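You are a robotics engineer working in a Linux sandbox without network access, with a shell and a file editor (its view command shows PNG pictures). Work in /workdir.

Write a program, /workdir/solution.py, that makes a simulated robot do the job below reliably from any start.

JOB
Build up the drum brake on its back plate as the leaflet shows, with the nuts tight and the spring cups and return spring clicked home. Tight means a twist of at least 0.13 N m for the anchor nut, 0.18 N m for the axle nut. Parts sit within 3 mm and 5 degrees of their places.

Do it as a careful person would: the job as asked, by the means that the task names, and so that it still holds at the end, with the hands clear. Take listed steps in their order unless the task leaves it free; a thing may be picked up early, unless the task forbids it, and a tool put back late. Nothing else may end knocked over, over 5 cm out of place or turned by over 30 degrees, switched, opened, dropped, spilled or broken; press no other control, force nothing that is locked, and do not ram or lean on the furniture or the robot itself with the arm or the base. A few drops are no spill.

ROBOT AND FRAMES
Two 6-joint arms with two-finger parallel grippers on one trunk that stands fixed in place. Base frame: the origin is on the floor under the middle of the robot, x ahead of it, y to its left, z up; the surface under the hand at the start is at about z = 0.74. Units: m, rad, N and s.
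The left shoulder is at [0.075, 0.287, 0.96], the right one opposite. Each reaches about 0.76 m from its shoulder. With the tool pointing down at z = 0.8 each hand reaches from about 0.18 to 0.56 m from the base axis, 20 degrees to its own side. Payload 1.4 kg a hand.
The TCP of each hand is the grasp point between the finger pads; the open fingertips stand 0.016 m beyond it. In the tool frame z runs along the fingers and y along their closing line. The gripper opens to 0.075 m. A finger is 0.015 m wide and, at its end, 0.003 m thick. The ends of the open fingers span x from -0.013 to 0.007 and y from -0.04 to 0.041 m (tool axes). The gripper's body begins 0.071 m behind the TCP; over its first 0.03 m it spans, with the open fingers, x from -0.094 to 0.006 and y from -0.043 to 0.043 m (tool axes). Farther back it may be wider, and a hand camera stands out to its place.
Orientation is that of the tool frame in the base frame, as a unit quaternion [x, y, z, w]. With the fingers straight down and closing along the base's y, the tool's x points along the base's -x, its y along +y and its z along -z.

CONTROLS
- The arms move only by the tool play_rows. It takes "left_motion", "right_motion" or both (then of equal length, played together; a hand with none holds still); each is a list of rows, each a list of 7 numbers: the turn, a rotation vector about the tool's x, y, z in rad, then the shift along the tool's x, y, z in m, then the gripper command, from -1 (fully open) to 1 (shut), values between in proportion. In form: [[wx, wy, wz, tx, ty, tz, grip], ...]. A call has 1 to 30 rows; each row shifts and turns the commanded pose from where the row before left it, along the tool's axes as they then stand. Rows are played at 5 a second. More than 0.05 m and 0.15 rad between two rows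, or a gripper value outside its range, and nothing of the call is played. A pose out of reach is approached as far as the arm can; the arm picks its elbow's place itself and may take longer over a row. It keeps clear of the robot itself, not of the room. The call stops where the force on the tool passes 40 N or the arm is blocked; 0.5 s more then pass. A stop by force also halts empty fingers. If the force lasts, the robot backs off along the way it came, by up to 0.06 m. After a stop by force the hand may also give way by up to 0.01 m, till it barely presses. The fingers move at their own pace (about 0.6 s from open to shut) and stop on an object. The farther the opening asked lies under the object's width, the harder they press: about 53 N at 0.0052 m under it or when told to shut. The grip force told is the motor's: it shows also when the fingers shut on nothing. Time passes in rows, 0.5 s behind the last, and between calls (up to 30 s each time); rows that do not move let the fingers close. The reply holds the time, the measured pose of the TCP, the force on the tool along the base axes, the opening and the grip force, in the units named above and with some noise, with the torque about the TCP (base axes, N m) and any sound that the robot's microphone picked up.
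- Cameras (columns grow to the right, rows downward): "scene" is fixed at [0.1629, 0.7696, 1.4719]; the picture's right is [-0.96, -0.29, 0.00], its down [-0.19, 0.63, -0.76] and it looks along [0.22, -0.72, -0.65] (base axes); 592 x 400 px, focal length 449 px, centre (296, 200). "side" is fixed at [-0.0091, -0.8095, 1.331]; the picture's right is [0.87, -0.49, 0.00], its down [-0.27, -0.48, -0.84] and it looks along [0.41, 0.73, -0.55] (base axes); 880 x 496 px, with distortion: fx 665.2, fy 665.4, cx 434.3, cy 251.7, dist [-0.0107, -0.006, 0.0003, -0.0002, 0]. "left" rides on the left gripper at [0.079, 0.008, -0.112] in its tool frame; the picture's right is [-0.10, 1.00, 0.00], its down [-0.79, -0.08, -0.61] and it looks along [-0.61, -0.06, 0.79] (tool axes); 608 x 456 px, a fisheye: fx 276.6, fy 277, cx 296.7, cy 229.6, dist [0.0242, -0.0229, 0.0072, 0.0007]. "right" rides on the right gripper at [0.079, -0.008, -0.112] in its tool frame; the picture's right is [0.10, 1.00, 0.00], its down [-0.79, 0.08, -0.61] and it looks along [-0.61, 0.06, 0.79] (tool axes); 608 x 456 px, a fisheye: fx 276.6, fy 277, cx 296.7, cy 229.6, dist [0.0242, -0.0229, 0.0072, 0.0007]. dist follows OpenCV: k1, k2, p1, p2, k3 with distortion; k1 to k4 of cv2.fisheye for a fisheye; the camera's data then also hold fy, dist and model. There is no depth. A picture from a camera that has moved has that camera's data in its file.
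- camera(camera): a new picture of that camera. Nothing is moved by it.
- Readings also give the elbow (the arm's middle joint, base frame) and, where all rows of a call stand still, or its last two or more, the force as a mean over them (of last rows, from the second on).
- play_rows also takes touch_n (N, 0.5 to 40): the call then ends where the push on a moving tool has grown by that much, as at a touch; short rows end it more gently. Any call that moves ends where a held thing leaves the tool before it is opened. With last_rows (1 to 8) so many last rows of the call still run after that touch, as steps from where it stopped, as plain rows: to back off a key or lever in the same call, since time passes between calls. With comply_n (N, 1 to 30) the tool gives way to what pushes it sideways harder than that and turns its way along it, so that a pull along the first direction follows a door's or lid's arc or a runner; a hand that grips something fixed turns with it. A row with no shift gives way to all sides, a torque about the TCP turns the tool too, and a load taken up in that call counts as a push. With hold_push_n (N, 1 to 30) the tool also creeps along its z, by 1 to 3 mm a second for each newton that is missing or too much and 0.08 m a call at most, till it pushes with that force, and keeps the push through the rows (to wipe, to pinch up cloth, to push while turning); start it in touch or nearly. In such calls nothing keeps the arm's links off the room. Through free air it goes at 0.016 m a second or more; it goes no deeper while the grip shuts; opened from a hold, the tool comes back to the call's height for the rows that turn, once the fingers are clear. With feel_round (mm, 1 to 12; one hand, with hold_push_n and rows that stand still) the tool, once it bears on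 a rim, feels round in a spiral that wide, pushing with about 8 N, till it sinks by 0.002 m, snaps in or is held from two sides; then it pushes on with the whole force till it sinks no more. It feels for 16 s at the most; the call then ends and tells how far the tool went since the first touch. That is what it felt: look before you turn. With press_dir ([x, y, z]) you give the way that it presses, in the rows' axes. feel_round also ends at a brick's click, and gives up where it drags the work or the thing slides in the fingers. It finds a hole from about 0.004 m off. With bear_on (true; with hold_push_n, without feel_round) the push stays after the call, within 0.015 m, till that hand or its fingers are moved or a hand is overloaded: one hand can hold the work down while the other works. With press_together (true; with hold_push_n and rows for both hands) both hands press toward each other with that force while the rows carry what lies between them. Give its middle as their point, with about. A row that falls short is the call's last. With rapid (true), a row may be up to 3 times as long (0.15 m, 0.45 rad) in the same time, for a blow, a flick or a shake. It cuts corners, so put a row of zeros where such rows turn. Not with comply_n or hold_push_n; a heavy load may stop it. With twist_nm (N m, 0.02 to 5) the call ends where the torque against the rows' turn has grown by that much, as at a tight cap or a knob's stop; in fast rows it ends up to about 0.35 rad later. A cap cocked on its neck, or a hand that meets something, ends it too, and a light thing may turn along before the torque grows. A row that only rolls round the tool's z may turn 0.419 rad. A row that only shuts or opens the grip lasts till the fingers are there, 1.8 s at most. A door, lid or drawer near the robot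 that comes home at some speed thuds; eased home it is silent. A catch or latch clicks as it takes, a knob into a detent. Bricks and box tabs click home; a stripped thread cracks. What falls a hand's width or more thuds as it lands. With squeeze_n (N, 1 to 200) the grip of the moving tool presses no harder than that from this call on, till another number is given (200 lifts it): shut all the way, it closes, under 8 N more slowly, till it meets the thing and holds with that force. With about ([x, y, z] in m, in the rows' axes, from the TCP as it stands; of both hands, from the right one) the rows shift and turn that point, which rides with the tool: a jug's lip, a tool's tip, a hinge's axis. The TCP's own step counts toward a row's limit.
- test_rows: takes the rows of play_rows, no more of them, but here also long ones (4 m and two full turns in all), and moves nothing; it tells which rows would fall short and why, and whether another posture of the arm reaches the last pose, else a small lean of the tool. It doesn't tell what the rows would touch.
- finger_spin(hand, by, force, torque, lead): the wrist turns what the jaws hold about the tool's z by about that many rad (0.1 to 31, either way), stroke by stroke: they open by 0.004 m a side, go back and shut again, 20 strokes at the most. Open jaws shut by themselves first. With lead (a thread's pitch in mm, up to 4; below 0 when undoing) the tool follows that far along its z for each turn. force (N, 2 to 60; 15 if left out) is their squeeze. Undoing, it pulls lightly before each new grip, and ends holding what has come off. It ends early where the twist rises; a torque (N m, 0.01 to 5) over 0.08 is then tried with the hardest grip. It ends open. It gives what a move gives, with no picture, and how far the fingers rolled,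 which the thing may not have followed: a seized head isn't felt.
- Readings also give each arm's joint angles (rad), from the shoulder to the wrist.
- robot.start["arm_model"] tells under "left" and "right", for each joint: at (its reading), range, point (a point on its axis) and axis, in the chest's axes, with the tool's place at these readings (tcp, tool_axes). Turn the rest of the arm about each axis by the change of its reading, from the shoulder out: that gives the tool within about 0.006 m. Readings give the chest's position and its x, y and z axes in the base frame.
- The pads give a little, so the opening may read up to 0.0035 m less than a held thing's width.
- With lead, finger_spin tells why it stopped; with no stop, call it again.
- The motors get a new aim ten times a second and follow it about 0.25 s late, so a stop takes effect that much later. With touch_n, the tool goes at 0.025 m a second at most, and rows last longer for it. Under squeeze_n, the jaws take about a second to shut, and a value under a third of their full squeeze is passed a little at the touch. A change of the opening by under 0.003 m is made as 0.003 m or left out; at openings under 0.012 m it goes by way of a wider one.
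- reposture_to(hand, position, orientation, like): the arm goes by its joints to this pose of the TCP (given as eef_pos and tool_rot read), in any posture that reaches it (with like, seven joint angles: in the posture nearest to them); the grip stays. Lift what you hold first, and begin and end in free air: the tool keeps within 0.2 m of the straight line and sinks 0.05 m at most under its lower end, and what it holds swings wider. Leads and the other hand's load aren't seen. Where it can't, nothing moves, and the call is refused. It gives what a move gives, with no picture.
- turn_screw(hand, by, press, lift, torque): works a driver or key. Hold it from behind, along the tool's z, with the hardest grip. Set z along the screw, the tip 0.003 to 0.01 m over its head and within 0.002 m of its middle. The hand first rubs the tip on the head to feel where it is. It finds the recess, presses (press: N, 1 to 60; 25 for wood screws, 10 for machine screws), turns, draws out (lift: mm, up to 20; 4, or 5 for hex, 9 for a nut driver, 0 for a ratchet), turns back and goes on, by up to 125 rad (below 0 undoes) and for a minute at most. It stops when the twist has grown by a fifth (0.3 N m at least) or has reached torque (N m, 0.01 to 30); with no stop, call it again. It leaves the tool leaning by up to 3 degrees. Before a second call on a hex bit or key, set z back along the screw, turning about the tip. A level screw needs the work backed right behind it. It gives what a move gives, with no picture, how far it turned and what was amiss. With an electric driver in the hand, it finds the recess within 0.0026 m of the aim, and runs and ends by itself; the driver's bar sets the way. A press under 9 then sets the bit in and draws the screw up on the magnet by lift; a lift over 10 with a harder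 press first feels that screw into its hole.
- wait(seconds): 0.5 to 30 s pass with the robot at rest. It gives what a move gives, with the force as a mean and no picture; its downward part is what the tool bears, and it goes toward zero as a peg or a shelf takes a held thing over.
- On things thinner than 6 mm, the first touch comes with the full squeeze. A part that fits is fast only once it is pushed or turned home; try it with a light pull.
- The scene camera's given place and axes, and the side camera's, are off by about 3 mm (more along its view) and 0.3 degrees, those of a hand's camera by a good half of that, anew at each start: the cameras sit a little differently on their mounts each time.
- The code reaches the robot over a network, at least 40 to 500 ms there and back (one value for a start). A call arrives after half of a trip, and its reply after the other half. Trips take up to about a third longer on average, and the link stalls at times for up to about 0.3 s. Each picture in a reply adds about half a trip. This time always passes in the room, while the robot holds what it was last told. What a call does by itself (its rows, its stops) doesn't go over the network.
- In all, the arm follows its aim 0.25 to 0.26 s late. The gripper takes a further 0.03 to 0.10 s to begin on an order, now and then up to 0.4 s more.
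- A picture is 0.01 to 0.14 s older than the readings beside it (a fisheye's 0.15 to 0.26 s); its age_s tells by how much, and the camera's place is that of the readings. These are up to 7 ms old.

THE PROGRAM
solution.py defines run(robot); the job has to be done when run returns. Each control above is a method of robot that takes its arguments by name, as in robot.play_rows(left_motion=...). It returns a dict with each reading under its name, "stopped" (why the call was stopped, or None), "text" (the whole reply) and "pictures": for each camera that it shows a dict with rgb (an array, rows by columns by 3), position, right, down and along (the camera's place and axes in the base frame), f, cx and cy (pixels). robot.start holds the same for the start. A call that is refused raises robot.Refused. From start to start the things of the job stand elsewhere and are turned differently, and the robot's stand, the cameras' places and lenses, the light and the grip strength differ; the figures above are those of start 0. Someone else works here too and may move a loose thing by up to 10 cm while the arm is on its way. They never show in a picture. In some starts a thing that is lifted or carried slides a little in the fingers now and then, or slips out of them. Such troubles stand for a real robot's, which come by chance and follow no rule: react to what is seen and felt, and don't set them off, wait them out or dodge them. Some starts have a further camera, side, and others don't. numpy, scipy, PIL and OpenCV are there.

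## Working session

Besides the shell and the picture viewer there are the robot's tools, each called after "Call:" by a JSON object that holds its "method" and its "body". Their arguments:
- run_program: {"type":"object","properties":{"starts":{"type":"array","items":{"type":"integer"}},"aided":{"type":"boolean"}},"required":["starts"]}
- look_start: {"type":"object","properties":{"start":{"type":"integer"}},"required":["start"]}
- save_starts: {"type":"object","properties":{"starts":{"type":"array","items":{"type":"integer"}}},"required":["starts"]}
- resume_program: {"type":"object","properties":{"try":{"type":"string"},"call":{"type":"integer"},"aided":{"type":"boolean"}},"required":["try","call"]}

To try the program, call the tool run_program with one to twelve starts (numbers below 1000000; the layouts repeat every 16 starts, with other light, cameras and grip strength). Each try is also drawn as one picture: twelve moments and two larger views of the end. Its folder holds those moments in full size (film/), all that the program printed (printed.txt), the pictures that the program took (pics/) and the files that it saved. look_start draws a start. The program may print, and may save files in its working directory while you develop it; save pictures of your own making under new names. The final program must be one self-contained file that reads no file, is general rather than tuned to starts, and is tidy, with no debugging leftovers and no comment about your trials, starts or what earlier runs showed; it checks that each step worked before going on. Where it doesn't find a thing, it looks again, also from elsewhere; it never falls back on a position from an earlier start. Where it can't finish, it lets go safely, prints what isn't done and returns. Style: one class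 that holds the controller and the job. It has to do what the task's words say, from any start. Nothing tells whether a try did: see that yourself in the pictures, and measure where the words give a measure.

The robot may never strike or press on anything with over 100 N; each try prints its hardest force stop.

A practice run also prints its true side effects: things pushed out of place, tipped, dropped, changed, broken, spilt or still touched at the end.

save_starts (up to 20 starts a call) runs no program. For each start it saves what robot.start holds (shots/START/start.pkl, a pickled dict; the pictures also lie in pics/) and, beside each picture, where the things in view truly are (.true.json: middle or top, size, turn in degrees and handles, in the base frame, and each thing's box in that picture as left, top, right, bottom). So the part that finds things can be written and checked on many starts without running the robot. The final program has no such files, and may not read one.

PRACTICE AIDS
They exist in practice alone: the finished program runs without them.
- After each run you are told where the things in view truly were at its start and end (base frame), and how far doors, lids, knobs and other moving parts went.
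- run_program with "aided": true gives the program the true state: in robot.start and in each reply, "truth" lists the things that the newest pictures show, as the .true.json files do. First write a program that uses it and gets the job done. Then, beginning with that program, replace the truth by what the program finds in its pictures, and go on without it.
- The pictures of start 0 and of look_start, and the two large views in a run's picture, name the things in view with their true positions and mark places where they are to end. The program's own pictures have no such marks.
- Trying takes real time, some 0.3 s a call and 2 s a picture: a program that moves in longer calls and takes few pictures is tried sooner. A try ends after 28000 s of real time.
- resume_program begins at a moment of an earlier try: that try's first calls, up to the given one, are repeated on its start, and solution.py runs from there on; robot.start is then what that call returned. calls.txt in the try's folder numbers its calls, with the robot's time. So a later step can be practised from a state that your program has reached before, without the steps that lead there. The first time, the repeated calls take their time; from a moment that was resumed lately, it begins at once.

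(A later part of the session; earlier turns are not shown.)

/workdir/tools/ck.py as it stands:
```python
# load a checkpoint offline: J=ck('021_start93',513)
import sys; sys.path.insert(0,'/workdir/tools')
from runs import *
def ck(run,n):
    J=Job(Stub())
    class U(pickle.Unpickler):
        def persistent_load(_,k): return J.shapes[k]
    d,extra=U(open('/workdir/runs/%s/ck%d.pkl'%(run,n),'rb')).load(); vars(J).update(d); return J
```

View /workdir/tmp/m.png

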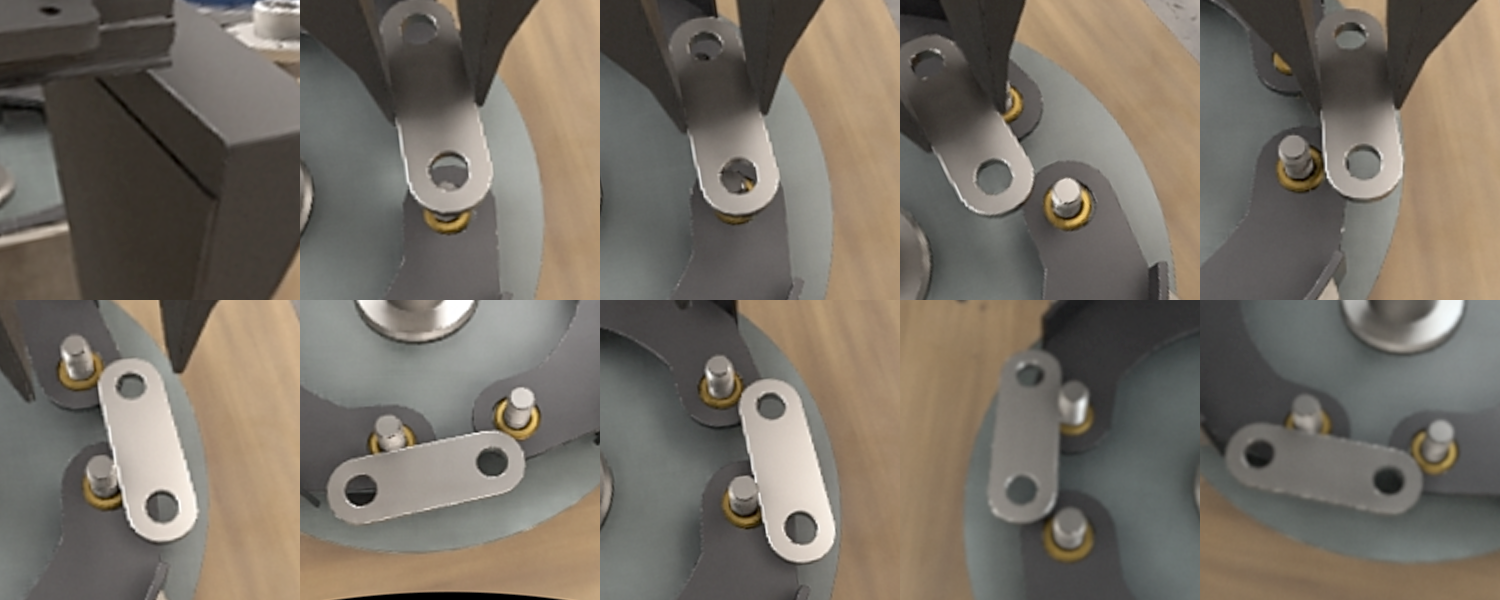

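```bash
cd /workdir; wc -l src/* solution.py; ls runs/028_start141 runs/028_start142 | grep ck; cat src/90_job*
```

```text
    16 src/00_head.py
   155 src/05_class.py
   170 src/10_geom.py
    60 src/15_shapes.py
   156 src/20_vision.py
   136 src/25_stain.py
   219 src/30_arm.py
   131 src/40_calib.py
   207 src/50_move.py
   326 src/60_find.py
   184 src/65_stock.py
   277 src/70_plan.py
   318 src/80_handle.py
   140 src/85_fasten.py
   109 src/87_cam.py
   194 src/90_job.py
     4 src/99_run.py
  2734 solution.py
  5536 total
ck123.pkl
ck181.pkl
ck220.pkl
ck256.pkl
ck314.pkl
ck380.pkl
ck52.pkl
ck561.pkl
ck82.pkl
ck129.pkl
ck170.pkl
ck302.pkl
ck342.pkl
ck400.pkl
ck538.pkl
ck59.pkl
ck602.pkl
ck664.pkl
ck787.pkl
ck91.pkl
ck966.pkl

    # ------------------------------------------------------------------ the job

    def place(self, kind, spot, levels, drops, lean=10, play=0, on=None, yaw=0, foot=(0, 0, 0), ways=()):
        """Where a part belongs, on the plate or on another part; lengths in mm, angles in degrees.

        It meets its pins at the levels over that place, and is let go between the two drops. Its foot is swept on
        with the lean, along any way or one of those given, and then has that much more play than a close fit."""
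        base = next((part for part in self.mounted if part.kind == on), self.plate)
        return Record(kind=kind, pose=base.pose @ self.frame(np.multiply(spot, MM), (0, 0, yaw * DEG)), levels=np.multiply(levels, MM),
                      drops=np.arange(drops[0], drops[1] + 1, 2) * MM, lean=lean * DEG, play=play * MM, foot=np.multiply(foot, MM),
                      ways=list(ways))

    def places(self):
        """The places of the parts, in the leaflet's order."""
        shoes = dict(zip(SIDES, ("left shoe", "right shoe")))
        anchor, steady, roller = ({side: np.multiply(pin, (1, side)) for side in SIDES} for pin in (ANCHOR_PIN, STEADY_PIN, ROLLER_PIN))
        yield from (self.place("anchor bush", (*anchor[side], 0), [36], (0, 16)) for side in SIDES)
        yield self.place("cam bush", (*CAM_HOLE, -12.6), [12.6], (0, 6), -8)
        yield from (self.place(shoes[side], (0, 0, 0), [25], (0, 0), 9, 2, foot=(*steady[side], 15), ways=[-side * Y]) for side in SIDES)
        yield self.place("camshaft", (*CAM_HOLE, -15.5), [24], (0, 12), -9, 2, yaw=90)
        yield from (self.place("roller", (*roller[side], 19), [12.5], (0, 8), 10, 4, shoes[side]) for side in SIDES)
        yield self.place("link", (ANCHOR_PIN[0], 0, 19), [17], (0, 10), 10, 1, ways=[X, -X])
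        yield from (self.place("anchor nut", (*anchor[side], 24), [12], (7, 7)) for side in SIDES)
        yield from (self.place("steady spring", (*steady[side], 19), [21], (0, 10), 6, 5) for side in SIDES)
        yield from (self.place("cup", (*steady[side], 33.5), [6.5], (0, 0), 0) for side in SIDES)
        yield self.place("return spring", (SPRING_POST[0], 0, 19 + RING_WIRE - RING_RISE), [9.5], (0, 0), 8, 4, ways=[X, -X])
        yield self.place("hub", (0, 0, 26), [70, 48], (0, 4), 6, 5)
        yield self.place("washer", (0, 0, 78), [18], (0, 8), 10, 1)
        yield self.place("axle nut", (0, 0, 82.2), [13.8], (8, 8))

    def sight_placed(self, views, place):
        """The part as views show it at its place, or caught higher up on its pin."""
        tilt, yaw = 0.02 if place.kind in ("left shoe", "right shoe", "link") else 0.005, 0.06 if KINDS[place.kind].order else 0
        fits, others = [], self.obstacles()
        for rise, snapping in [(0, True)] + [(rise, False) for rise in np.arange(0, place.levels[0] + 1e-6, 4 * MM)]:
            fit = self.body(place.kind, self.frame(UP * rise) @ place.pose)
            if snapping:
                self.snap(fit, views[-1], 2 * MM + place.play, (X, Y, 0.1 * Z))
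            self.refine(fit, views, 0.8 * MM + place.play / 4, 1.5 * MM, tilt, yaw, (3, 2, 1.2, 0.8), others)
            fits.append((fit.score - 0.04 * snapping - 0.06 * (rise > 0 and "nut" not in place.kind), fit))
        part = max(fits, key=lambda entry: entry[0])[1]
        gap = self.twist(self.inverse(place.pose) @ part.pose)
        self.note("check", part.kind, np.array([f[0] for f in fits]), gap[:3] / MM, gap[3:] / DEG)  #dev
        return part

    def sits(self, part, place):
        """Whether a part is seen in its place; a nut, whether it is on its pin; a clip, whether it was heard to snap home."""
        if place.kind in CLIPS:
            return self.snapped
        gap = self.twist(self.inverse(place.pose) @ part.pose)
        highest = place.levels[0] if "nut" in place.kind else 3 * MM
        turned = np.linalg.norm(gap[3:] * [1, 1, KINDS[place.kind].order == 1])
        return part.score > 0.12 and np.linalg.norm(gap[:2]) < 6.5 * MM + place.play / 4 and -3.5 * MM < gap[2] < highest and turned < 3.5 * DEG

    def check(self, hand, place):
        """Looks at a place, in doubt from two more sides; gives the part as it is seen there."""
        self.tag = "check " + place.kind  #dev
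        views = [self.locate(hand)]
        part = self.sight_placed(views, place)
        if not self.sits(part, place):
            self.open_to(hand, 0.0)
            for side in SIDES:
                if self.approach(hand, self.body(place.kind, place.pose), side):
                    views.append(self.locate(hand))
            part = self.sight_placed(views, place)
        self.tr(self.middle(self.body(place.kind, place.pose)))  #dev
        return part

    def bring(self, place):
        """Gets the part for a place into a hand, in a grip from which it can be mounted; gives that hand."""
        shunned = []
        for _ in range(15):
            part = self.fetch(place, shunned)
            if part is None:
                return None
            pick, stage = self.best_plan(part, place)
            self.note("plan", part.kind, pick and (pick.hand.name, round(float(pick.strain), 2), round(self.tilt(pick.pose) / DEG)), stage is not None)  #dev
            doubts = [other for other in self.loose if not other.seen and np.linalg.norm(self.middle(other) - self.middle(part)) < 0.1]
            if pick is None and doubts:
                self.inspect(min(doubts, key=lambda other: other.score))
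                continue
            if pick is None:
                pick, stage = self.rough_plan(part, place)
                self.note("rough plan", pick and (pick.hand.name, round(float(pick.strain), 2), round(self.tilt(pick.pose) / DEG)))  #dev
            if pick is None:
                shunned.append(part)
            elif self.take(part, pick):
                if stage is None:
                    return pick.hand
                self.set_down(pick.hand, stage)
        return None

    def bed_in(self, hand, place):
        """Stirs a shoe until its eye has dropped over the bush, centres a steady spring, and eases the push off any part but a clip."""
        if place.kind == "steady spring":
            self.centre(hand, place)
        for _ in range(3 if "shoe" in place.kind else 0):
            if self.holding(hand):
                self.stir(hand, place, 0.0)
            if not self.holding(hand) or self.offset(hand, place)[2] < 2.5 * MM:
                break
        if place.kind not in CLIPS:
            self.relax(hand)

    def secure(self, part, place):
        """Tightens a nut that sits on its pin, and lists a part that sits as mounted; tells whether it is."""
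        if "nut" in place.kind and not self.screw(part, place):
            return False
        self.mounted.append(part if "shoe" in place.kind or "nut" in place.kind else self.body(place.kind, place.pose))
        return True

    def offer(self, hand, place):
        """Puts the held part on and lets go; gives it as it was left or lost, or None where it had to be put aside."""
        on = self.put_on(hand, place)
        self.note("PUT", on)  #dev
        if on:
            self.bed_in(hand, place)
        elif self.holding(hand):
            self.put_aside(hand)
            return None
        left = self.body(place.kind, place.pose) if self.holding(hand) else self.loose.pop()
        self.let_go(hand)
        return left

    def dropped_home(self, place):
        """Looks whether a part that was left astray at its place has dropped home since, and secures it if so."""
        hand = self.nearer_hand(place)
        self.park(self.other(hand))
        self.open_to(hand, 0.0)
        self.approach(hand, self.body(place.kind, place.pose), 1)
        part = self.check(hand, place)
        if not self.sits(part, place) or part.score < 0.2:
            return False
        self.note("DROPPED HOME")  #dev
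        self.loose = [other for other in self.loose if np.linalg.norm(self.middle(other) - self.middle(part)) > 0.03]
        return self.secure(part, place)

    def mount(self, place):
        """Gets a part onto its place and fastens it, anew where that fails; tells whether it sits there."""
        self.site, self.spent, astray = place, [], False
        for _ in range(6):
            hand = self.bring(place)
            left = hand and self.offer(hand, place)
            if left is None:
                home = astray and self.dropped_home(place)
                if home or hand is None:
                    return home
                continue
            if np.linalg.norm((self.middle(left) - self.carry(place.pose, left.shape.centre))[:2]) < 0.03:
                part, astray = self.check(hand, place), place.kind not in CLIPS
                if not self.sits(part, place):
                    left = part if part.score > 0.2 and part.kind != "return spring" else left
                elif self.secure(part, place):
                    return True
                elif part.misses < 4:
                    return False
            self.note("NOT SEATED")  #dev
            self.list_loose(left)
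            left.seen = left.score > 0.2
        return False

    def build(self):
        """Mounts the parts in their order, as far as that succeeds."""
        views = self.get_bearings()
        self.find_boards(views, self.edge_maps(views))
        self.take_stock(views, LARGE)
        del views
        for place in self.places():
            if not self.mount(place):
                return
            if place.kind in ROUND_THE_CAM:
                self.cam_square = self.square_cam()
            self.done += 1

    def clear_hands(self):
        """Sets down whatever is still held, and takes both hands away from the work."""
        for hand in self.hands:
            if self.holding(hand):
                self.put_aside(hand)
        for hand in sorted(self.hands, key=lambda hand: self.tool_pose(hand)[2, 3]):
            self.park(hand)

    def work_through(self):
        """Does the job, leaves the hands clear and says what isn't done."""
        for stage in (self.build, self.clear_hands):
            try:
                stage()
            except (self.robot.Refused, LookupError, ValueError) as trouble:
                import traceback; self.note(traceback.format_exc())  #dev
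                print("Stopped:", trouble)
                self.take_reply(self.reply, self.hands)
        undone = [place.kind for place in self.places()][self.done:] + ["camshaft set square"] * (not self.cam_square)
        print("Not done: " + ", ".join(undone) if undone else "The brake is built up.")
```

```bash
cd /workdir; cat src/80_handle*
```

```text
    # ------------------------------------------------------------------ taking and leaving parts

    def line(self, hand, pose, step=4 * MM):
        """Rows of true joint angles along a straight way from where the tool is to a pose."""
        start = self.tool_pose(hand)
        turn = self.twist(self.inverse(start) @ pose)[3:]
        count = int(max(np.linalg.norm((pose - start)[:3, 3]) / step, np.linalg.norm(turn) / 0.06)) + 1
        shares = np.linspace(0, 1, count + 1)[1:, None]
        return self.solve(hand, self.frames(start[:3, 3] + shares * (pose - start)[:3, 3],
                                            start[:3, :3] @ Rotation.from_rotvec(shares * turn).as_matrix()))

    def rise(self, hand, height):
        """Lifts the hand straight up, at first slowly."""
        rows = self.spaced(hand, self.raised(hand, self.tool_pose(hand), height), 0.08)
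        self.glide((hand, np.vstack([rows[:4], rows[4::3], rows[-1:]])))

    def shut(self, hand, width, squeeze=200):
        """Closes the fingers gently on something of that width; tells whether they hold it."""
        if hand.opening > width + 8 * MM:
            self.set_opening(hand, width + 4 * MM)
        self.set_opening(hand, 0, squeeze_n=squeeze)
        self.note("shut", hand.name, width / MM, hand.width / MM, self.reply[hand.name + "_finger_force"])  #dev
        return -4 * MM < hand.width - width < 2 * MM

    def resight(self, part, view):
        """Corrects a loose part's pose by a picture from just above; tells whether it still lies there."""
        fit = self.home_in(part, view, 0.01, 1.3 * MM, 0.005, self.obstacles(part))
        self.note("resight", part.kind, fit.score, (fit.pose - part.pose)[:3, 3] / MM)  #dev
        self.last_fit = fit  #dev
        there = fit.score > 0.15 and np.linalg.norm(self.middle(fit) - self.middle(part)) < 0.012
        part.pose = fit.pose if there else part.pose
        return there

    def hover(self, pick):
        """Brings the open fingers over a pick."""
        self.spent.append(pick.pose)
        self.park(self.other(pick.hand))
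        self.open_to(pick.hand, pick.opening)
        self.travel(pick.hand, self.lifted(pick.pose, 0.026, pick.back))

    def take(self, part, pick):
        """Looks at a part once more, grips it and lifts it; tells whether the hand has it."""
        hand, part.seen = pick.hand, False
        again = any(np.linalg.norm((pose - pick.pose)[:3, 3]) < 0.015 for pose in self.spent)
        self.tag = "take " + part.kind  #dev
        self.hover(pick)
        view = self.look(hand)
        if not self.resight(part, view) and not again and self.clearest([view], part, 1):
            return False
        pose = part.pose @ self.inverse(pick.grip)
        self.settle(hand, pose, 2 * MM, self.led(hand, self.line(hand, pose)))
        if self.shut(hand, pick.width):
            self.loose = [other for other in self.loose if other is not part]
            hand.held, hand.hold, hand.grip = part, min(hand.width, pick.width - MM), pick.grip.copy()
            hand.grip[[0, 2], 3] = (self.inverse(self.tool_pose(hand)) @ part.pose)[[0, 2], 3]
            hand.grasp, hand.planned = hand.grip, pick.grip
        else:
            self.set_opening(hand, pick.opening)
        if pick.back:
            self.glide((hand, self.line(hand, self.lifted(pose, 0.026, pick.back))))
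        self.rise(hand, 0.04)
        return self.holding(hand)

    def holding(self, hand):
        """Whether the hand still has its part; one that is gone is listed where it may have fallen."""
        if hand.held and hand.width < hand.hold - 3.5 * MM:
            self.note("LOST", hand.held.kind, hand.width / MM)  #dev
            self.list_loose(self.grounded(self.body(hand.held.kind, self.tool_pose(hand) @ hand.grip)))
            hand.held = None
        return hand.held is not None

    def list_loose(self, part):
        part.seen, part.odds = False, {part.kind: 1.0}
        self.loose.append(part)

    def sight_held(self, hand, view):
        """Fits the held part's place in the fingers to a view; it may have slid or swung between the pads."""
        tool, others = view.pose @ self.inverse(hand.mount), self.obstacles()[:1]
        if hand.held.kind == "return spring":
            return self.sight_held_spring(hand, view, tool)
        pivot, fits = tool @ self.frame(PAD), []
        spread = np.array([2 * MM, 0.5 * MM, 2 * MM, 0.7 * DEG, 1.5 * DEG, 0.7 * DEG])
        for swing in (None, 0, -7, 7, -15, 15):
            body = self.body(hand.held.kind, pivot @ self.frame(turn=Y * (swing or 0) * DEG) @ self.frame(-PAD) @ hand.grasp)
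            if swing is not None:
                self.snap(body, view, 0.008, tool[:3, [0, 2]].T * [[0.8], [1]])
            found = self.fit([body], [view], pivot, spread, (4, 3, 2, 1.2, 0.8), others)
            fits.append((found.score - (0 if swing is None else 0.05 + 0.003 * abs(swing)), found, self.inverse(tool) @ body.pose))
        merit, found, start = max(fits, key=lambda entry: entry[0])
        self.note("held", hand.held.kind, np.array([f[0] for f in fits]), np.r_[found.state[:3] / MM, found.state[3:] / DEG])  #dev
        if merit > 0.15:
            hand.grasp, hand.grip = start, self.inverse(tool) @ found.move @ tool @ start

    def sight_held_spring(self, hand, view, tool):
        body = self.body(hand.held.kind, tool @ hand.grasp)
        pivot, spread = self.frame(self.carry(tool, PAD), body.pose[:3, :3]), (0.7 * MM, 2 * MM, 1.5 * MM, 0.025, 0.06, 0.02)
        match = self.align(self.close_up_of(view, body, 0.01, ()), body, spread, pivot, (6, 4, 3, 2, 1.5, 1.2))
        self.note("held spring", match, self.twist(self.inverse(tool @ hand.grasp) @ body.pose) * [1e3, 1e3, 1e3, 57, 57, 57])  #dev
        if match > 0.78:
            hand.grip = self.inverse(tool) @ body.pose

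    def locate(self, hand, patience=1):
        """Takes a picture and makes the arm's model agree with the plate in it; follows the plate if it has turned on its stand."""
        view = self.look(hand)
        held = [self.body(hand.held.kind, self.tool_pose(hand) @ hand.grip)] if hand.held else []
        sighting = self.sight_plate(view, 6, held) or self.sight_plate(view, 40, held, least=0.25)
        if sighting:
            self.repose(view)
            x, y, _, _, _, yaw = self.twist(self.inverse(self.plate.pose) @ view.pose @ self.inverse(sighting.camera))
            self.note("located", sighting.score, np.array([x / MM, y / MM, yaw / DEG]))  #dev
            if (np.hypot(x, y) > 12 * MM or abs(yaw) > 2.5 * DEG) and patience:
                self.take_reply(self.robot.wait(seconds=1))
                return self.locate(hand, patience - 1)
            if np.hypot(x, y) < 6 * MM and abs(yaw) > 5 * DEG:
                self.note("PLATE TURNED")  #dev
                move = self.plate.pose @ self.frame(turn=UP * yaw) @ self.inverse(self.plate.pose)
                for body in (self.plate, self.site, *self.mounted):
                    body.pose = move @ body.pose
            view.pose = self.plate.pose @ sighting.camera
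            hand.local = hand.local + self.solve(hand, view.pose @ self.inverse(hand.mount)) - self.true_joints(hand)
        return view

    def let_go(self, hand, width=0.0):
        """Opens the fingers, past what they hold or a width, as wide as there is room for, and draws the hand up."""
        joints, others = self.solve(hand, self.frame(UP * 2 * MM) @ self.tool_pose(hand))[None], self.obstacles()
        rooms, width = {}, max(width, hand.width)
        for spare in np.array([16, 12, 8, 5]) * MM:
            room, fingers = self.gaps(hand, joints, width + spare, others, limit=0.003, alone=True)
            rooms[spare] = room[0, fingers].min() + 0.1 * spare
        self.set_opening(hand, width + max(rooms, key=rooms.get))
        hand.held = None
        self.rise(hand, 0.045)

    def set_down(self, hand, pose):
        """Stands the held part on what is under a pose and lists it as loose again."""
        kind = hand.held.kind
        place = Record(kind=kind, pose=pose, foot=self.shapes[kind].centre)
        self.tag = "set down " + kind  #dev
        self.travel(hand, self.over(hand, place, UP * 0.015))
        if self.holding(hand):
            self.sight_held(hand, self.look(hand))
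            self.settle(hand, self.over(hand, place, UP * 5 * MM))
            self.work(hand, [self.pushing(hand, place, UP * z * MM, push=-UP * (z < 0)) for z in (4, 3, 2, 1, 0, -1, -1.5, -1.5, -1.5)])
            self.relax(hand)
        if self.holding(hand):
            part = self.body(kind, pose)
            self.let_go(hand, self.overhang(part, pose @ self.inverse(hand.grip), hand.width))
            self.list_loose(self.settled(part, self.resting(kind, pose[:3, :3])[0]))

    def put_aside(self, hand):
        """Sets down what the hand holds: where there is room, or else where it was taken."""
        part = hand.held
        pick = Record(hand=hand, pose=self.frame(turn=DOWN), grip=hand.grip, width=hand.width, strain=0)
        self.set_down(hand, next((seat for _, seat, _ in self.set_downs(part, [pick], self.site)), part.pose))

    # ------------------------------------------------------------------ fitting parts by feel

    def over(self, hand, place, shift, turn=(0, 0, 0)):
        """The tool's pose with the held part shifted from its place, and turned about its foot."""
        foot = self.carry(place.pose, place.foot)
        return self.frame(foot + shift, turn) @ self.frame(-foot) @ place.pose @ self.inverse(hand.grip)

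    def offset(self, hand, place):
        """How far the held part's foot is from its place."""
        return self.carry(self.tool_pose(hand) @ hand.grip, place.foot) - self.carry(place.pose, place.foot)

    def pushing(self, hand, place, shift, turn=(0, 0, 0), push=(0, 0, 0)):
        """The command at which the part, shifted and turned from its place, pushes with a force at its foot."""
        joints = self.aim_for(hand, self.solve(hand, self.over(hand, place, shift, turn)))
        return joints + self.strain_for(hand, joints, self.carry(hand.grip, place.foot), np.asarray(push, float))

    def work(self, hand, rows, dither=1.15, **options):
        """Plays commands in touch with the work, with a dither that keeps the joints from sticking."""
        return self.play((hand, self.shaken(np.array(rows), dither, dither)), **options)

    def relax(self, hand):
        """Takes the push off the hand, where it is."""
        self.play((hand, np.linspace(hand.command, hand.joints, 4)[1:]))

    def line_up(self, hand, place):
        """Brings the held part just over its place, by sight; tells whether it has got there."""
        stops = self.stops
        self.travel(hand, self.forward(hand, self.raised(hand, self.over(hand, place, UP * (place.levels[0] + 0.012)), 0.01)[-1]))
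        for last in (False, True):
            if self.holding(hand) and self.stops < stops + 2:
                self.sight_held(hand, self.locate(hand))
                self.note("offset", (self.offset(hand, place) - UP * place.levels[0]) / MM)  #dev
                if not last:
                    self.settle(hand, self.over(hand, place, UP * (place.levels[0] + 6 * MM)))
        return self.holding(hand) and self.stops < stops + 2

    def sweeps(self, hand, place, level):
        """The ways in which there is room and reach to sweep the leaning part onto its place, the best first."""
        if not place.lean:
            return []
        ahead = self.over(hand, place, UP * level)[:3, 0] * [-1, -1, 0] * np.sign(place.lean)
        ahead /= np.linalg.norm(ahead)
        ways = place.ways or [ahead, -ahead, np.cross(UP, ahead), np.cross(ahead, UP)]
        poses = [self.over(hand, place, UP * level - way * 4 * MM, np.cross(way, UP) * place.lean) for way in ways]
        strains = self.strain(hand, np.array(poses), hand.width, self.obstacles()) + 0.15 * np.arange(len(ways))
        return [ways[index] for index in np.argsort(strains)[:np.isfinite(strains).sum()]]

    def peck(self, hand, place, mouth):
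        """Sets the part straight down on a pin's top or a hole's mouth, whose chamfer may lead it in."""
        self.settle(hand, self.over(hand, place, mouth + UP * 4 * MM), 1.6 * MM)
        self.work(hand, [self.pushing(hand, place, mouth + UP * z * MM) for z in range(3, -5, -1)]
                  + [self.pushing(hand, place, mouth - UP * 4 * MM, push=-UP * force) for force in (1, 2, 3, 3, 3, 3, 3, 3)], 1.3)
        self.note("pecked", (self.offset(hand, place) - mouth) / MM)  #dev

    def thread(self, hand, place, mouth, way):
        """Leans the part, sweeps it along a way over a pin's top or a hole's mouth until it catches, and rights it."""
        turn, start = np.cross(way, UP) * place.lean, mouth - way * 4 * MM
        self.settle(hand, self.over(hand, place, start + UP * 5 * MM, turn), 3 * MM)
        self.work(hand, [self.pushing(hand, place, start + UP * z * MM, turn) for z in (4, 3, 2, 1, 0, -1, -2, -2)]
                  + [self.pushing(hand, place, start - UP * 2 * MM, turn, -UP * 3)] * 4, 1.3)
        self.note("touched", (self.offset(hand, place) - mouth) / MM, way)  #dev
        shares = np.minimum(np.linspace(0, 1.3, 14), 1)
        self.work(hand, [self.pushing(hand, place, start + (mouth - start) * share - UP * 3 * MM, turn, way * 3 * share - UP * 4)
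                         for share in shares]
                  + [self.pushing(hand, place, mouth - UP * (3 + 3 * share) * MM, turn * (1 - share), way * (3 - 3 * share ** 3) - UP * 4)
                     for share in shares], 1.1)
        self.note("swept", (self.offset(hand, place) - mouth) / MM)  #dev

    def lower(self, hand, place, height):
        """Lets the part down along its pin to a height over its place."""
        here = self.offset(hand, place)
        heights = np.r_[np.arange(here[2], height, -2.5 * MM)[1:], np.full(5, height)]
        self.work(hand, [self.pushing(hand, place, np.r_[here[:2], z], push=-UP * 2) for z in heights], 1.3)
        self.note("lowered", self.offset(hand, place) / MM, height / MM)  #dev

    def wiggle(self, hand, place, push):
        """Pushes the part to all four sides; gives the middle of where it went and how far apart that was."""
        here, ends = self.offset(hand, place), []
        ahead = self.tool_pose(hand)[:3, 1] * [1, 1, 0]
        for way in (np.cross(ahead, UP), np.cross(UP, ahead), ahead, -ahead):
            self.work(hand, [self.pushing(hand, place, here, push=way * 2.5 * share - UP * push) for share in (0.3, 0.7, 1, 1, 1, 1)], 1.0)
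            ends.append(self.offset(hand, place))
        centre, apart = np.mean(ends, axis=0), max(np.linalg.norm((ends[0] - ends[1])[:2]), np.linalg.norm((ends[2] - ends[3])[:2]))
        self.work(hand, [self.pushing(hand, place, centre, push=-UP * push)] * 4)
        self.note("wiggled", centre / MM, apart / MM, *(np.array(ends) - centre) / MM)  #dev
        return centre, apart

    def stir(self, hand, place, height, push=4):
        """Presses the part down while it is moved round and twisted a little, so that it drops into its seat."""
        here = np.r_[self.offset(hand, place)[:2], height]
        steps = np.arange(56)
        size = np.minimum(np.minimum(steps + 1, steps[::-1]) / 8, 1)
        self.work(hand, [self.pushing(hand, place, here, UP * 3.5 * DEG * share * np.sin(step * 0.27),
                                      np.array([np.cos(step * 0.65), np.sin(step * 0.65), 0]) * 2.5 * share - UP * push)
                         for step, share in zip(steps, size)], 1.0)
        self.note("stirred", self.offset(hand, place) / MM)  #dev

    def draw_up(self, hand, place, height):
        """Draws the part back up along its pin."""
        here = self.offset(hand, place)
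        self.work(hand, [self.pushing(hand, place, np.r_[here[:2], z]) for z in np.r_[np.arange(here[2], height, 2.5 * MM), height]], 1.3)

    def caught(self, hand, place, level, floor):
        """Lets the part down from a level and feels whether a pin guides it; a clip is then pressed home."""
        if place.kind in CLIPS:
            here = self.offset(hand, place)
            return self.snapped or here[2] < level - MM and np.linalg.norm(here[:2]) < 6 * MM and self.click_home(hand, place)
        probe = max(floor, level - 12 * MM)
        self.lower(hand, place, probe)
        here = self.offset(hand, place)
        highest = level - 4.5 * MM if place.kind == "roller" else np.inf
        if not self.holding(hand) or here[2] > min(max(probe + 3.5 * MM, (probe + level) / 2), highest) or np.linalg.norm(here[:2]) > 11 * MM:
            return False
        centre, apart = self.wiggle(hand, place, 1.5)
        place.pin = np.r_[centre[:2], floor]
        return apart < 8 * MM + place.play and np.linalg.norm(centre[:2]) < 9 * MM and centre[2] < highest

    def centre(self, hand, place):
        """Holds a part that is loose on its pin in the middle of its play, just clear of its seat."""
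        for _ in range(8):
            self.settle(hand, self.over(hand, place, place.pin + UP * MM), np.inf)
            self.note("centred", (self.offset(hand, place) - place.pin) / MM)  #dev
            if np.linalg.norm((self.offset(hand, place) - place.pin)[:2]) < 1.1 * MM:
                break

    def engage(self, hand, place, level, floor):
        """Gets the part onto a pin or step that it meets at a level, and down to a floor; tells whether it is on."""
        ways, stops = self.sweeps(hand, place, level), self.stops
        for attempt, (ahead, aside, leaning) in enumerate(TRIES):
            across = self.tool_pose(hand)[:3, 1] * [1, 1, 0]
            slip = (np.cross(across, UP) * ahead + across * aside) * (level == place.levels[0])
            if leaning and ways:
                self.thread(hand, place, UP * level + slip * 4 * MM, ways[attempt % len(ways)])
            else:
                self.peck(hand, place, UP * level + slip * 2.2 * MM)
            if self.holding(hand) and self.caught(hand, place, level, floor):
                if floor < level - 12 * MM:
                    self.lower(hand, place, floor)
                return self.holding(hand)
            if self.holding(hand):
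                self.draw_up(hand, place, level + 8 * MM)
            if not self.holding(hand) or self.stops > stops + 3:
                return False
            self.sight_held(hand, self.locate(hand))
        return False

    def put_on(self, hand, place):
        """Puts the held part onto its place, short of letting go; tells whether it is on."""
        self.tag = "mount " + place.kind  #dev
        self.snapped = False
        self.sight_held(hand, self.look(hand))
        mounts = (self.best_mount(hand, grip, hand.width, place, self.obstacles()) for grip in (hand.grip, hand.grasp, hand.planned))
        _, seat, drop = next((mount for mount in mounts if mount[1] is not None), (0, None, 0))
        if seat is None:
            return False
        if seat[2, 2] < 0:
            flip = self.likenesses(place.kind)[len(self.likenesses(place.kind)) // 2]
            seat, hand.grip, hand.grasp = seat @ flip, hand.grip @ flip, hand.grasp @ flip
        place.pose = seat
        self.spent.append(seat @ self.inverse(hand.grip))
        floors = [level + 6 * MM for level in place.levels[1:]] + [drop]
        return self.line_up(hand, place) and all(self.engage(hand, place, *stage) for stage in zip(place.levels, floors))
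```

```bash
cd /workdir; cat src/65_stock*; cat tmp/q31.py
```

```text
    # ------------------------------------------------------------------ keeping stock

    def lacking(self):
        """The kinds of which not all are mounted yet."""
        return [kind for kind, traits in KINDS.items() if sum(part.kind == kind for part in self.mounted) < traits.count]

    def take_stock(self, views, kinds, near=None):
        """Adds to the loose parts what the views show besides them: large parts of the kinds, and any small ones."""
        kinds = [kind for kind in LARGE if kind in kinds and not any(part.kind == kind and part.seen for part in self.loose)]
        maps, count = self.edge_maps(views) if kinds else None, 32 if near is None else 8
        self.add_large([fit for kind in kinds for fit in (
            self.find_return_spring(views) if kind == "return spring" else self.find_large(kind, views, maps))])
        self.add_small(views, self.blobs(views, near)[:count])
        if "camshaft" in kinds and not any(part.kind == "camshaft" and part.score > 0.2 for part in self.loose):
            self.add_large(self.find_standing("camshaft", views, self.blobs(views, near, shade=-1)[:count]))
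        self.forget_fields(views)
        for part in self.loose:  #dev
            if not part.seen and (near is None or np.linalg.norm(self.middle(part) - near) < ROAMING): self.note("stock", part.kind, self.middle(part), np.arccos(min(1, part.pose[2, 2])) / DEG, {k: round(float(v), 2) for k, v in part.odds.items()})  #dev

    def add_large(self, fits):
        """Adds the best good fit of each kind to the loose parts."""
        added = set()
        for fit in sorted(fits, key=lambda fit: -fit.score):
            if fit.score > 0.2 and fit.kind not in added and not any(self.overlap(fit, part) for part in self.loose):
                fit.odds = {fit.kind: fit.score}
                self.loose.append(fit)
                added.add(fit.kind)

    def overlap(self, body, other):
        """Whether two fits claim the same room."""
        points = self.carry(body.pose, body.shape.balls[::3, :3])
        return np.mean(self.distance([other], points) < 3 * MM) > 0.35

    def add_small(self, views, blobs):
        """Adds what lies at each blob to the loose parts, with the odds of its being each kind."""
        for _, spot in blobs:
            rivals = self.find_small(views, spot, self.small_kinds()) if self.distance(self.loose, spot[None])[0] > 5 * MM else []
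            for rival in rivals:
                rival.score -= np.clip(abs(self.lowest(rival) - self.lowest(self.grounded(rival))) / MM - 5, 0, 10) * 0.02
            if rivals:
                best = max(rivals, key=lambda rival: rival.score)
                best.odds = {rival.kind: rival.score for rival in sorted(rivals, key=lambda rival: rival.score)}
                if best.score > 0.08 and not any(self.overlap(best, part) for part in self.loose):
                    self.loose.append(best)
            if sum(view.fields is not None for view in views) > 8:
                self.forget_fields(views)

    def approach(self, hand, body, side):
        """Brings the hand's camera close to a body, from one side of the line from the shoulder; tells whether it could."""
        point, size = self.middle(body), np.linalg.norm(body.shape.high - body.shape.low)
        turns, tilts, backs, depths = (grid.ravel() for grid in np.meshgrid(
            np.arange(-10, 61, 10) * DEG, np.arange(0, 46, 5) * DEG, (0.02, 0.04), np.array([0.04, 0.06, 0.09]) + 0.25 * size))
        axes = self.tool_turn(np.arctan2(*(point - hand.shoulder)[1::-1]) + side * turns, tilts)
        poses = self.frames(point - np.einsum("nij,nj->ni", axes, np.c_[backs, 0 * backs, depths]), axes)
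        eyes, bodies = poses[:, :3] @ hand.mount[:, 3], self.obstacles()
        costs = sum(self.strain(hand, self.frame(-UP * sag) @ poses, hand.opening, [*bodies, body]) for sag in (0, 0.012))
        costs += np.linalg.norm(eyes - point, axis=1) * 12 + np.abs(turns - 40 * DEG)
        points = self.carry(body.pose, body.shape.balls[::9, :3]) + UP * 3 * MM
        usable = np.argsort(costs)[:min(np.isfinite(costs).sum(), 150)]
        for index in usable:
            costs[index] += 4 * self.hidden(self.obstacles(body), points, eyes[index]).mean()
        if len(usable):
            self.travel(hand, poses[min(usable, key=costs.__getitem__)], exact=False)
        return len(usable) > 0

    def inspect(self, part):
        """Takes a close look at a listed part from two sides, and lists instead what is there."""
        hand = self.nearer_hand(part)
        self.park(self.other(hand))
        self.tag = "inspect " + part.kind  #dev
        self.open_to(hand, FULL_OPENING)
        return self.examine(part, [self.look(hand) for side in SIDES if self.approach(hand, part, side)])

    def examine(self, part, views):
        """Replaces a listed part by what close views show at its place, and looks round there if it has gone."""
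        point = self.middle(part)
        self.loose = [other for other in self.loose if other is not part and (
            other.seen or other.kind in LARGE or np.linalg.norm(self.middle(other) - point) > 0.02)]
        if not views:
            return []
        rivals = self.large_rivals(part, views) if part.kind in LARGE else []
        if part.kind == "camshaft" or not any(rival.score > 0.25 for rival in rivals):
            near = [(np.linalg.norm(spot - point) * 10 - odd, spot) for odd, spot in self.blobs(views, point, 0.035)]
            rivals += self.small_rivals(views, min(near, key=lambda entry: entry[0], default=(0, point))[1])
        rivals.sort(key=lambda rival: -rival.score)
        found = [rival for rival in rivals[:1] if rival.score > 0.22]
        for other in found:
            other.seen, other.odds = True, {other.kind: 1.0}
            other.rivals = " ".join("%s/%.0f:%.2f" % (r.kind, np.arccos(np.clip(r.pose[2, 2], -1, 1)) / DEG, r.score) for r in rivals[1:4])  #dev
            self.note("inspected", other.kind, self.middle(other), np.arccos(min(1, other.pose[2, 2])) / DEG, other.score, other.rivals)  #dev
        self.loose += found
        if part.odds.get(part.kind, 0) > 0.3 and not any(other.kind in part.odds for other in found):
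            self.take_stock(views, [part.kind], point)
        self.forget_fields(views)
        return found

    def grounded(self, body):
        """The body, set down on what is under it; flat parts may lie on the boards' stands."""
        points, flat = self.middle(body)[None], body.kind in ("link", "washer")
        if flat or "shoe" in body.kind:
            points = self.carry(body.pose, body.shape.balls[::3, :3]) * 0.85 + points * 0.15
        floor = np.percentile(self.floor_under(points, [self.plate, *self.boards, *self.mounted], 0.01 * flat), 88)
        return self.body(body.kind, self.frame(UP * (floor - self.lowest(body))) @ body.pose)

    def fit_apart(self, body, views, tilt, rise=1.3 * MM, leeway=3.5 * MM):
        """A body fitted to each view by itself, at the mean of the fits; it scores less where they disagree."""
        fits, others = [], self.obstacles()
        for view in views:
            fits.append(self.home_in(fits[-1] if fits else body, view, leeway + 4 * MM, rise, tilt, others))
        middles, weights = np.array([self.middle(fit) for fit in fits]), [max(fit.score, 0.05) ** 2 for fit in fits]
        turn = Rotation.from_matrix([fit.pose[:3, :3] for fit in fits]).mean(weights).as_matrix()
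        mean = self.body(body.kind, self.frame(np.average(middles, 0, weights) - turn @ body.shape.centre, turn))
        mean.score = np.mean([fit.score for fit in fits]) - 20 * max(np.linalg.norm(np.ptp(middles, axis=0)) - leeway, 0)
        mean.fits = fits  #dev
        return mean

    def large_rivals(self, part, views):
        """Close fits of a large part and of what it may have been mistaken for, lying level or as it was seen."""
        if part.kind == "return spring":
            return self.find_return_spring(views)
        trials, rivals = [part], []
        if "shoe" in part.kind:
            trials.append(self.body("left shoe" if part.kind == "right shoe" else "right shoe", part.pose @ self.frame(turn=(0, 0, np.pi))))
        for trial in trials:
            level = self.grounded(self.settled(trial, self.resting(trial.kind, trial.pose[:3, :3])[0]))
            rivals += [self.fit_apart(level, views, 0), self.fit_apart(trial, views, 0.05, 3 * MM)]
            rivals[-1].score -= 0.05
        return rivals

    def small_rivals(self, views, spot, tried=()):
        """Close fits of the small parts of the colours seen at a spot, at rest or else leaning on something."""
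        colours = {self.colour_near(view, spot) for view in views}.difference(tried)
        kinds = [kind for kind in self.small_kinds() if KINDS[kind].colour in colours]
        rivals = []
        for by_stain, tilts, enough in ((True, None, 1), (False, None, 0.3), (True, LEANINGS, 0.48)):
            if not any(rival.score > enough for rival in rivals):
                for order in (views, views[::-1])[:len(views)]:
                    for guess in self.guesses(order[0], spot, kinds, by_stain, tilts):
                        rivals.append(self.fit_apart(guess, order, 0.25, 3 * MM) if tilts else self.fit_apart(guess, order, 0))
                        rivals[-1].score -= 0.06 * bool(tilts)
        if rivals and not tried:
            rivals += self.small_rivals(views, self.middle(max(rivals, key=lambda rival: rival.score)), colours)
        return rivals

    def small_kinds(self):
        return [kind for kind in self.lacking() if kind not in LARGE or kind == "camshaft"]

    def promise(self, part, place):
        """How likely a listed part is to be one for a place, and how handy; any unsure small part of its colour may be."""
        alike = not part.seen and KINDS[part.kind].colour == KINDS[place.kind].colour and {part.kind, place.kind} <= {*self.small_kinds()}
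        odds = part.odds.get(place.kind, (part.score - 0.4) * (place.kind not in LARGE) if alike and part.score > 0.25 else -np.inf)
        return (odds + 0.2 * (part.kind == place.kind) + 0.1 * abs(part.pose[2, 2]) * (1 + (odds > 0.25))
                - 0.3 * np.linalg.norm(self.middle(part) - place.pose[:3, 3]))

    def fetch(self, place, shunned):
        """Finds a loose part for a place and makes sure of it from close by; looks over the table again if need be."""
        for patience, side in ((6, 1), (5, -1), (8, 0)):
            for _ in range(patience):
                likely = [part for part in self.loose if self.promise(part, place) > -1 and not any(part is other for other in shunned)]
                if not likely:
                    break
                part = max(likely, key=lambda part: self.promise(part, place))
                for found in [part] if part.seen else self.inspect(part):
                    if found.kind == place.kind:
                        return found
            if side:
                views = self.resurvey(side)
                self.loose = [part for part in self.loose if part.seen and (side > 0 and part.score > 0.35 or any(part is other for other in shunned))]
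                self.take_stock(views, self.lacking())
        return None

    def resurvey(self, side):
        """New pictures of the table, from lower down and from one side."""
        self.tag = "resurvey"  #dev
        views = []
        for hand in self.hands:
            self.park(self.other(hand))
            self.open_to(hand, 0.0)
            for x, out in PATCHES:
                patch = self.body("patch", self.plate.pose @ self.frame((x, -hand.side * out, 0)))
                views += [self.look(hand)] if self.approach(hand, patch, side) else []
        self.anchor(views)
        return views
import sys; sys.path.insert(0,'/workdir/tools')
from ck import *
J=ck('028_start132',125); print([(p.kind,(J.middle(p)-J.plate.pose[:3,3]).round(3),round(float(p.score),2)) for p in J.loose if np.linalg.norm(J.middle(p)-J.plate.pose[:3,3])<.15])
for run,n,kind,k in (('028_start141',385,'roller',7),('028_start142',787,'anchor nut',10)):
    J=ck(run,n); place=[p for p,_ in zip(J.places(),range(k+1))][-1]; J.site=place; J.spent=[]
    part=max(J.loose,key=lambda p:J.middle(p)[0]*(J.middle(p)[1]>0.25)); print(run,part.kind,J.middle(part),[(p.kind,J.middle(p).round(3),round(float(p.score),2)) for p in J.loose if np.linalg.norm(J.middle(p)-J.middle(part))<.2], J.boards[0].pose[:3,3])
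    part=J.grounded(J.laid(kind,part.pose[:3,:3],J.middle(part),0)); J.loose=[p for p in J.loose if np.linalg.norm(J.middle(p)-J.middle(part))>.02]+[part]
    P=J.picks(part,M.NUDGES); print(len(P))
    for p in P[:8]:
        q=J.solve(p.hand,p.pose); room,f=J.gaps(p.hand,q[None],p.opening,J.obstacles(part),None,0.014,alone=True)
        print(round(p.strain,2),p.width,p.opening,round(J.tilt(p.pose)/DEG),round(J.heading(p.pose)/DEG),'elbow',q[2].round(2),'slack',J.slack(p.hand,q).round(2),'pad-mid',((J.carry(p.pose,M.PAD)-J.middle(part))*1e3).round(1),'tip',round((J.tip_height(p.pose[None])[0]-J.table_height())*1e3,1),room[0,f].min().round(4),room[0,~f].min().round(4))
```

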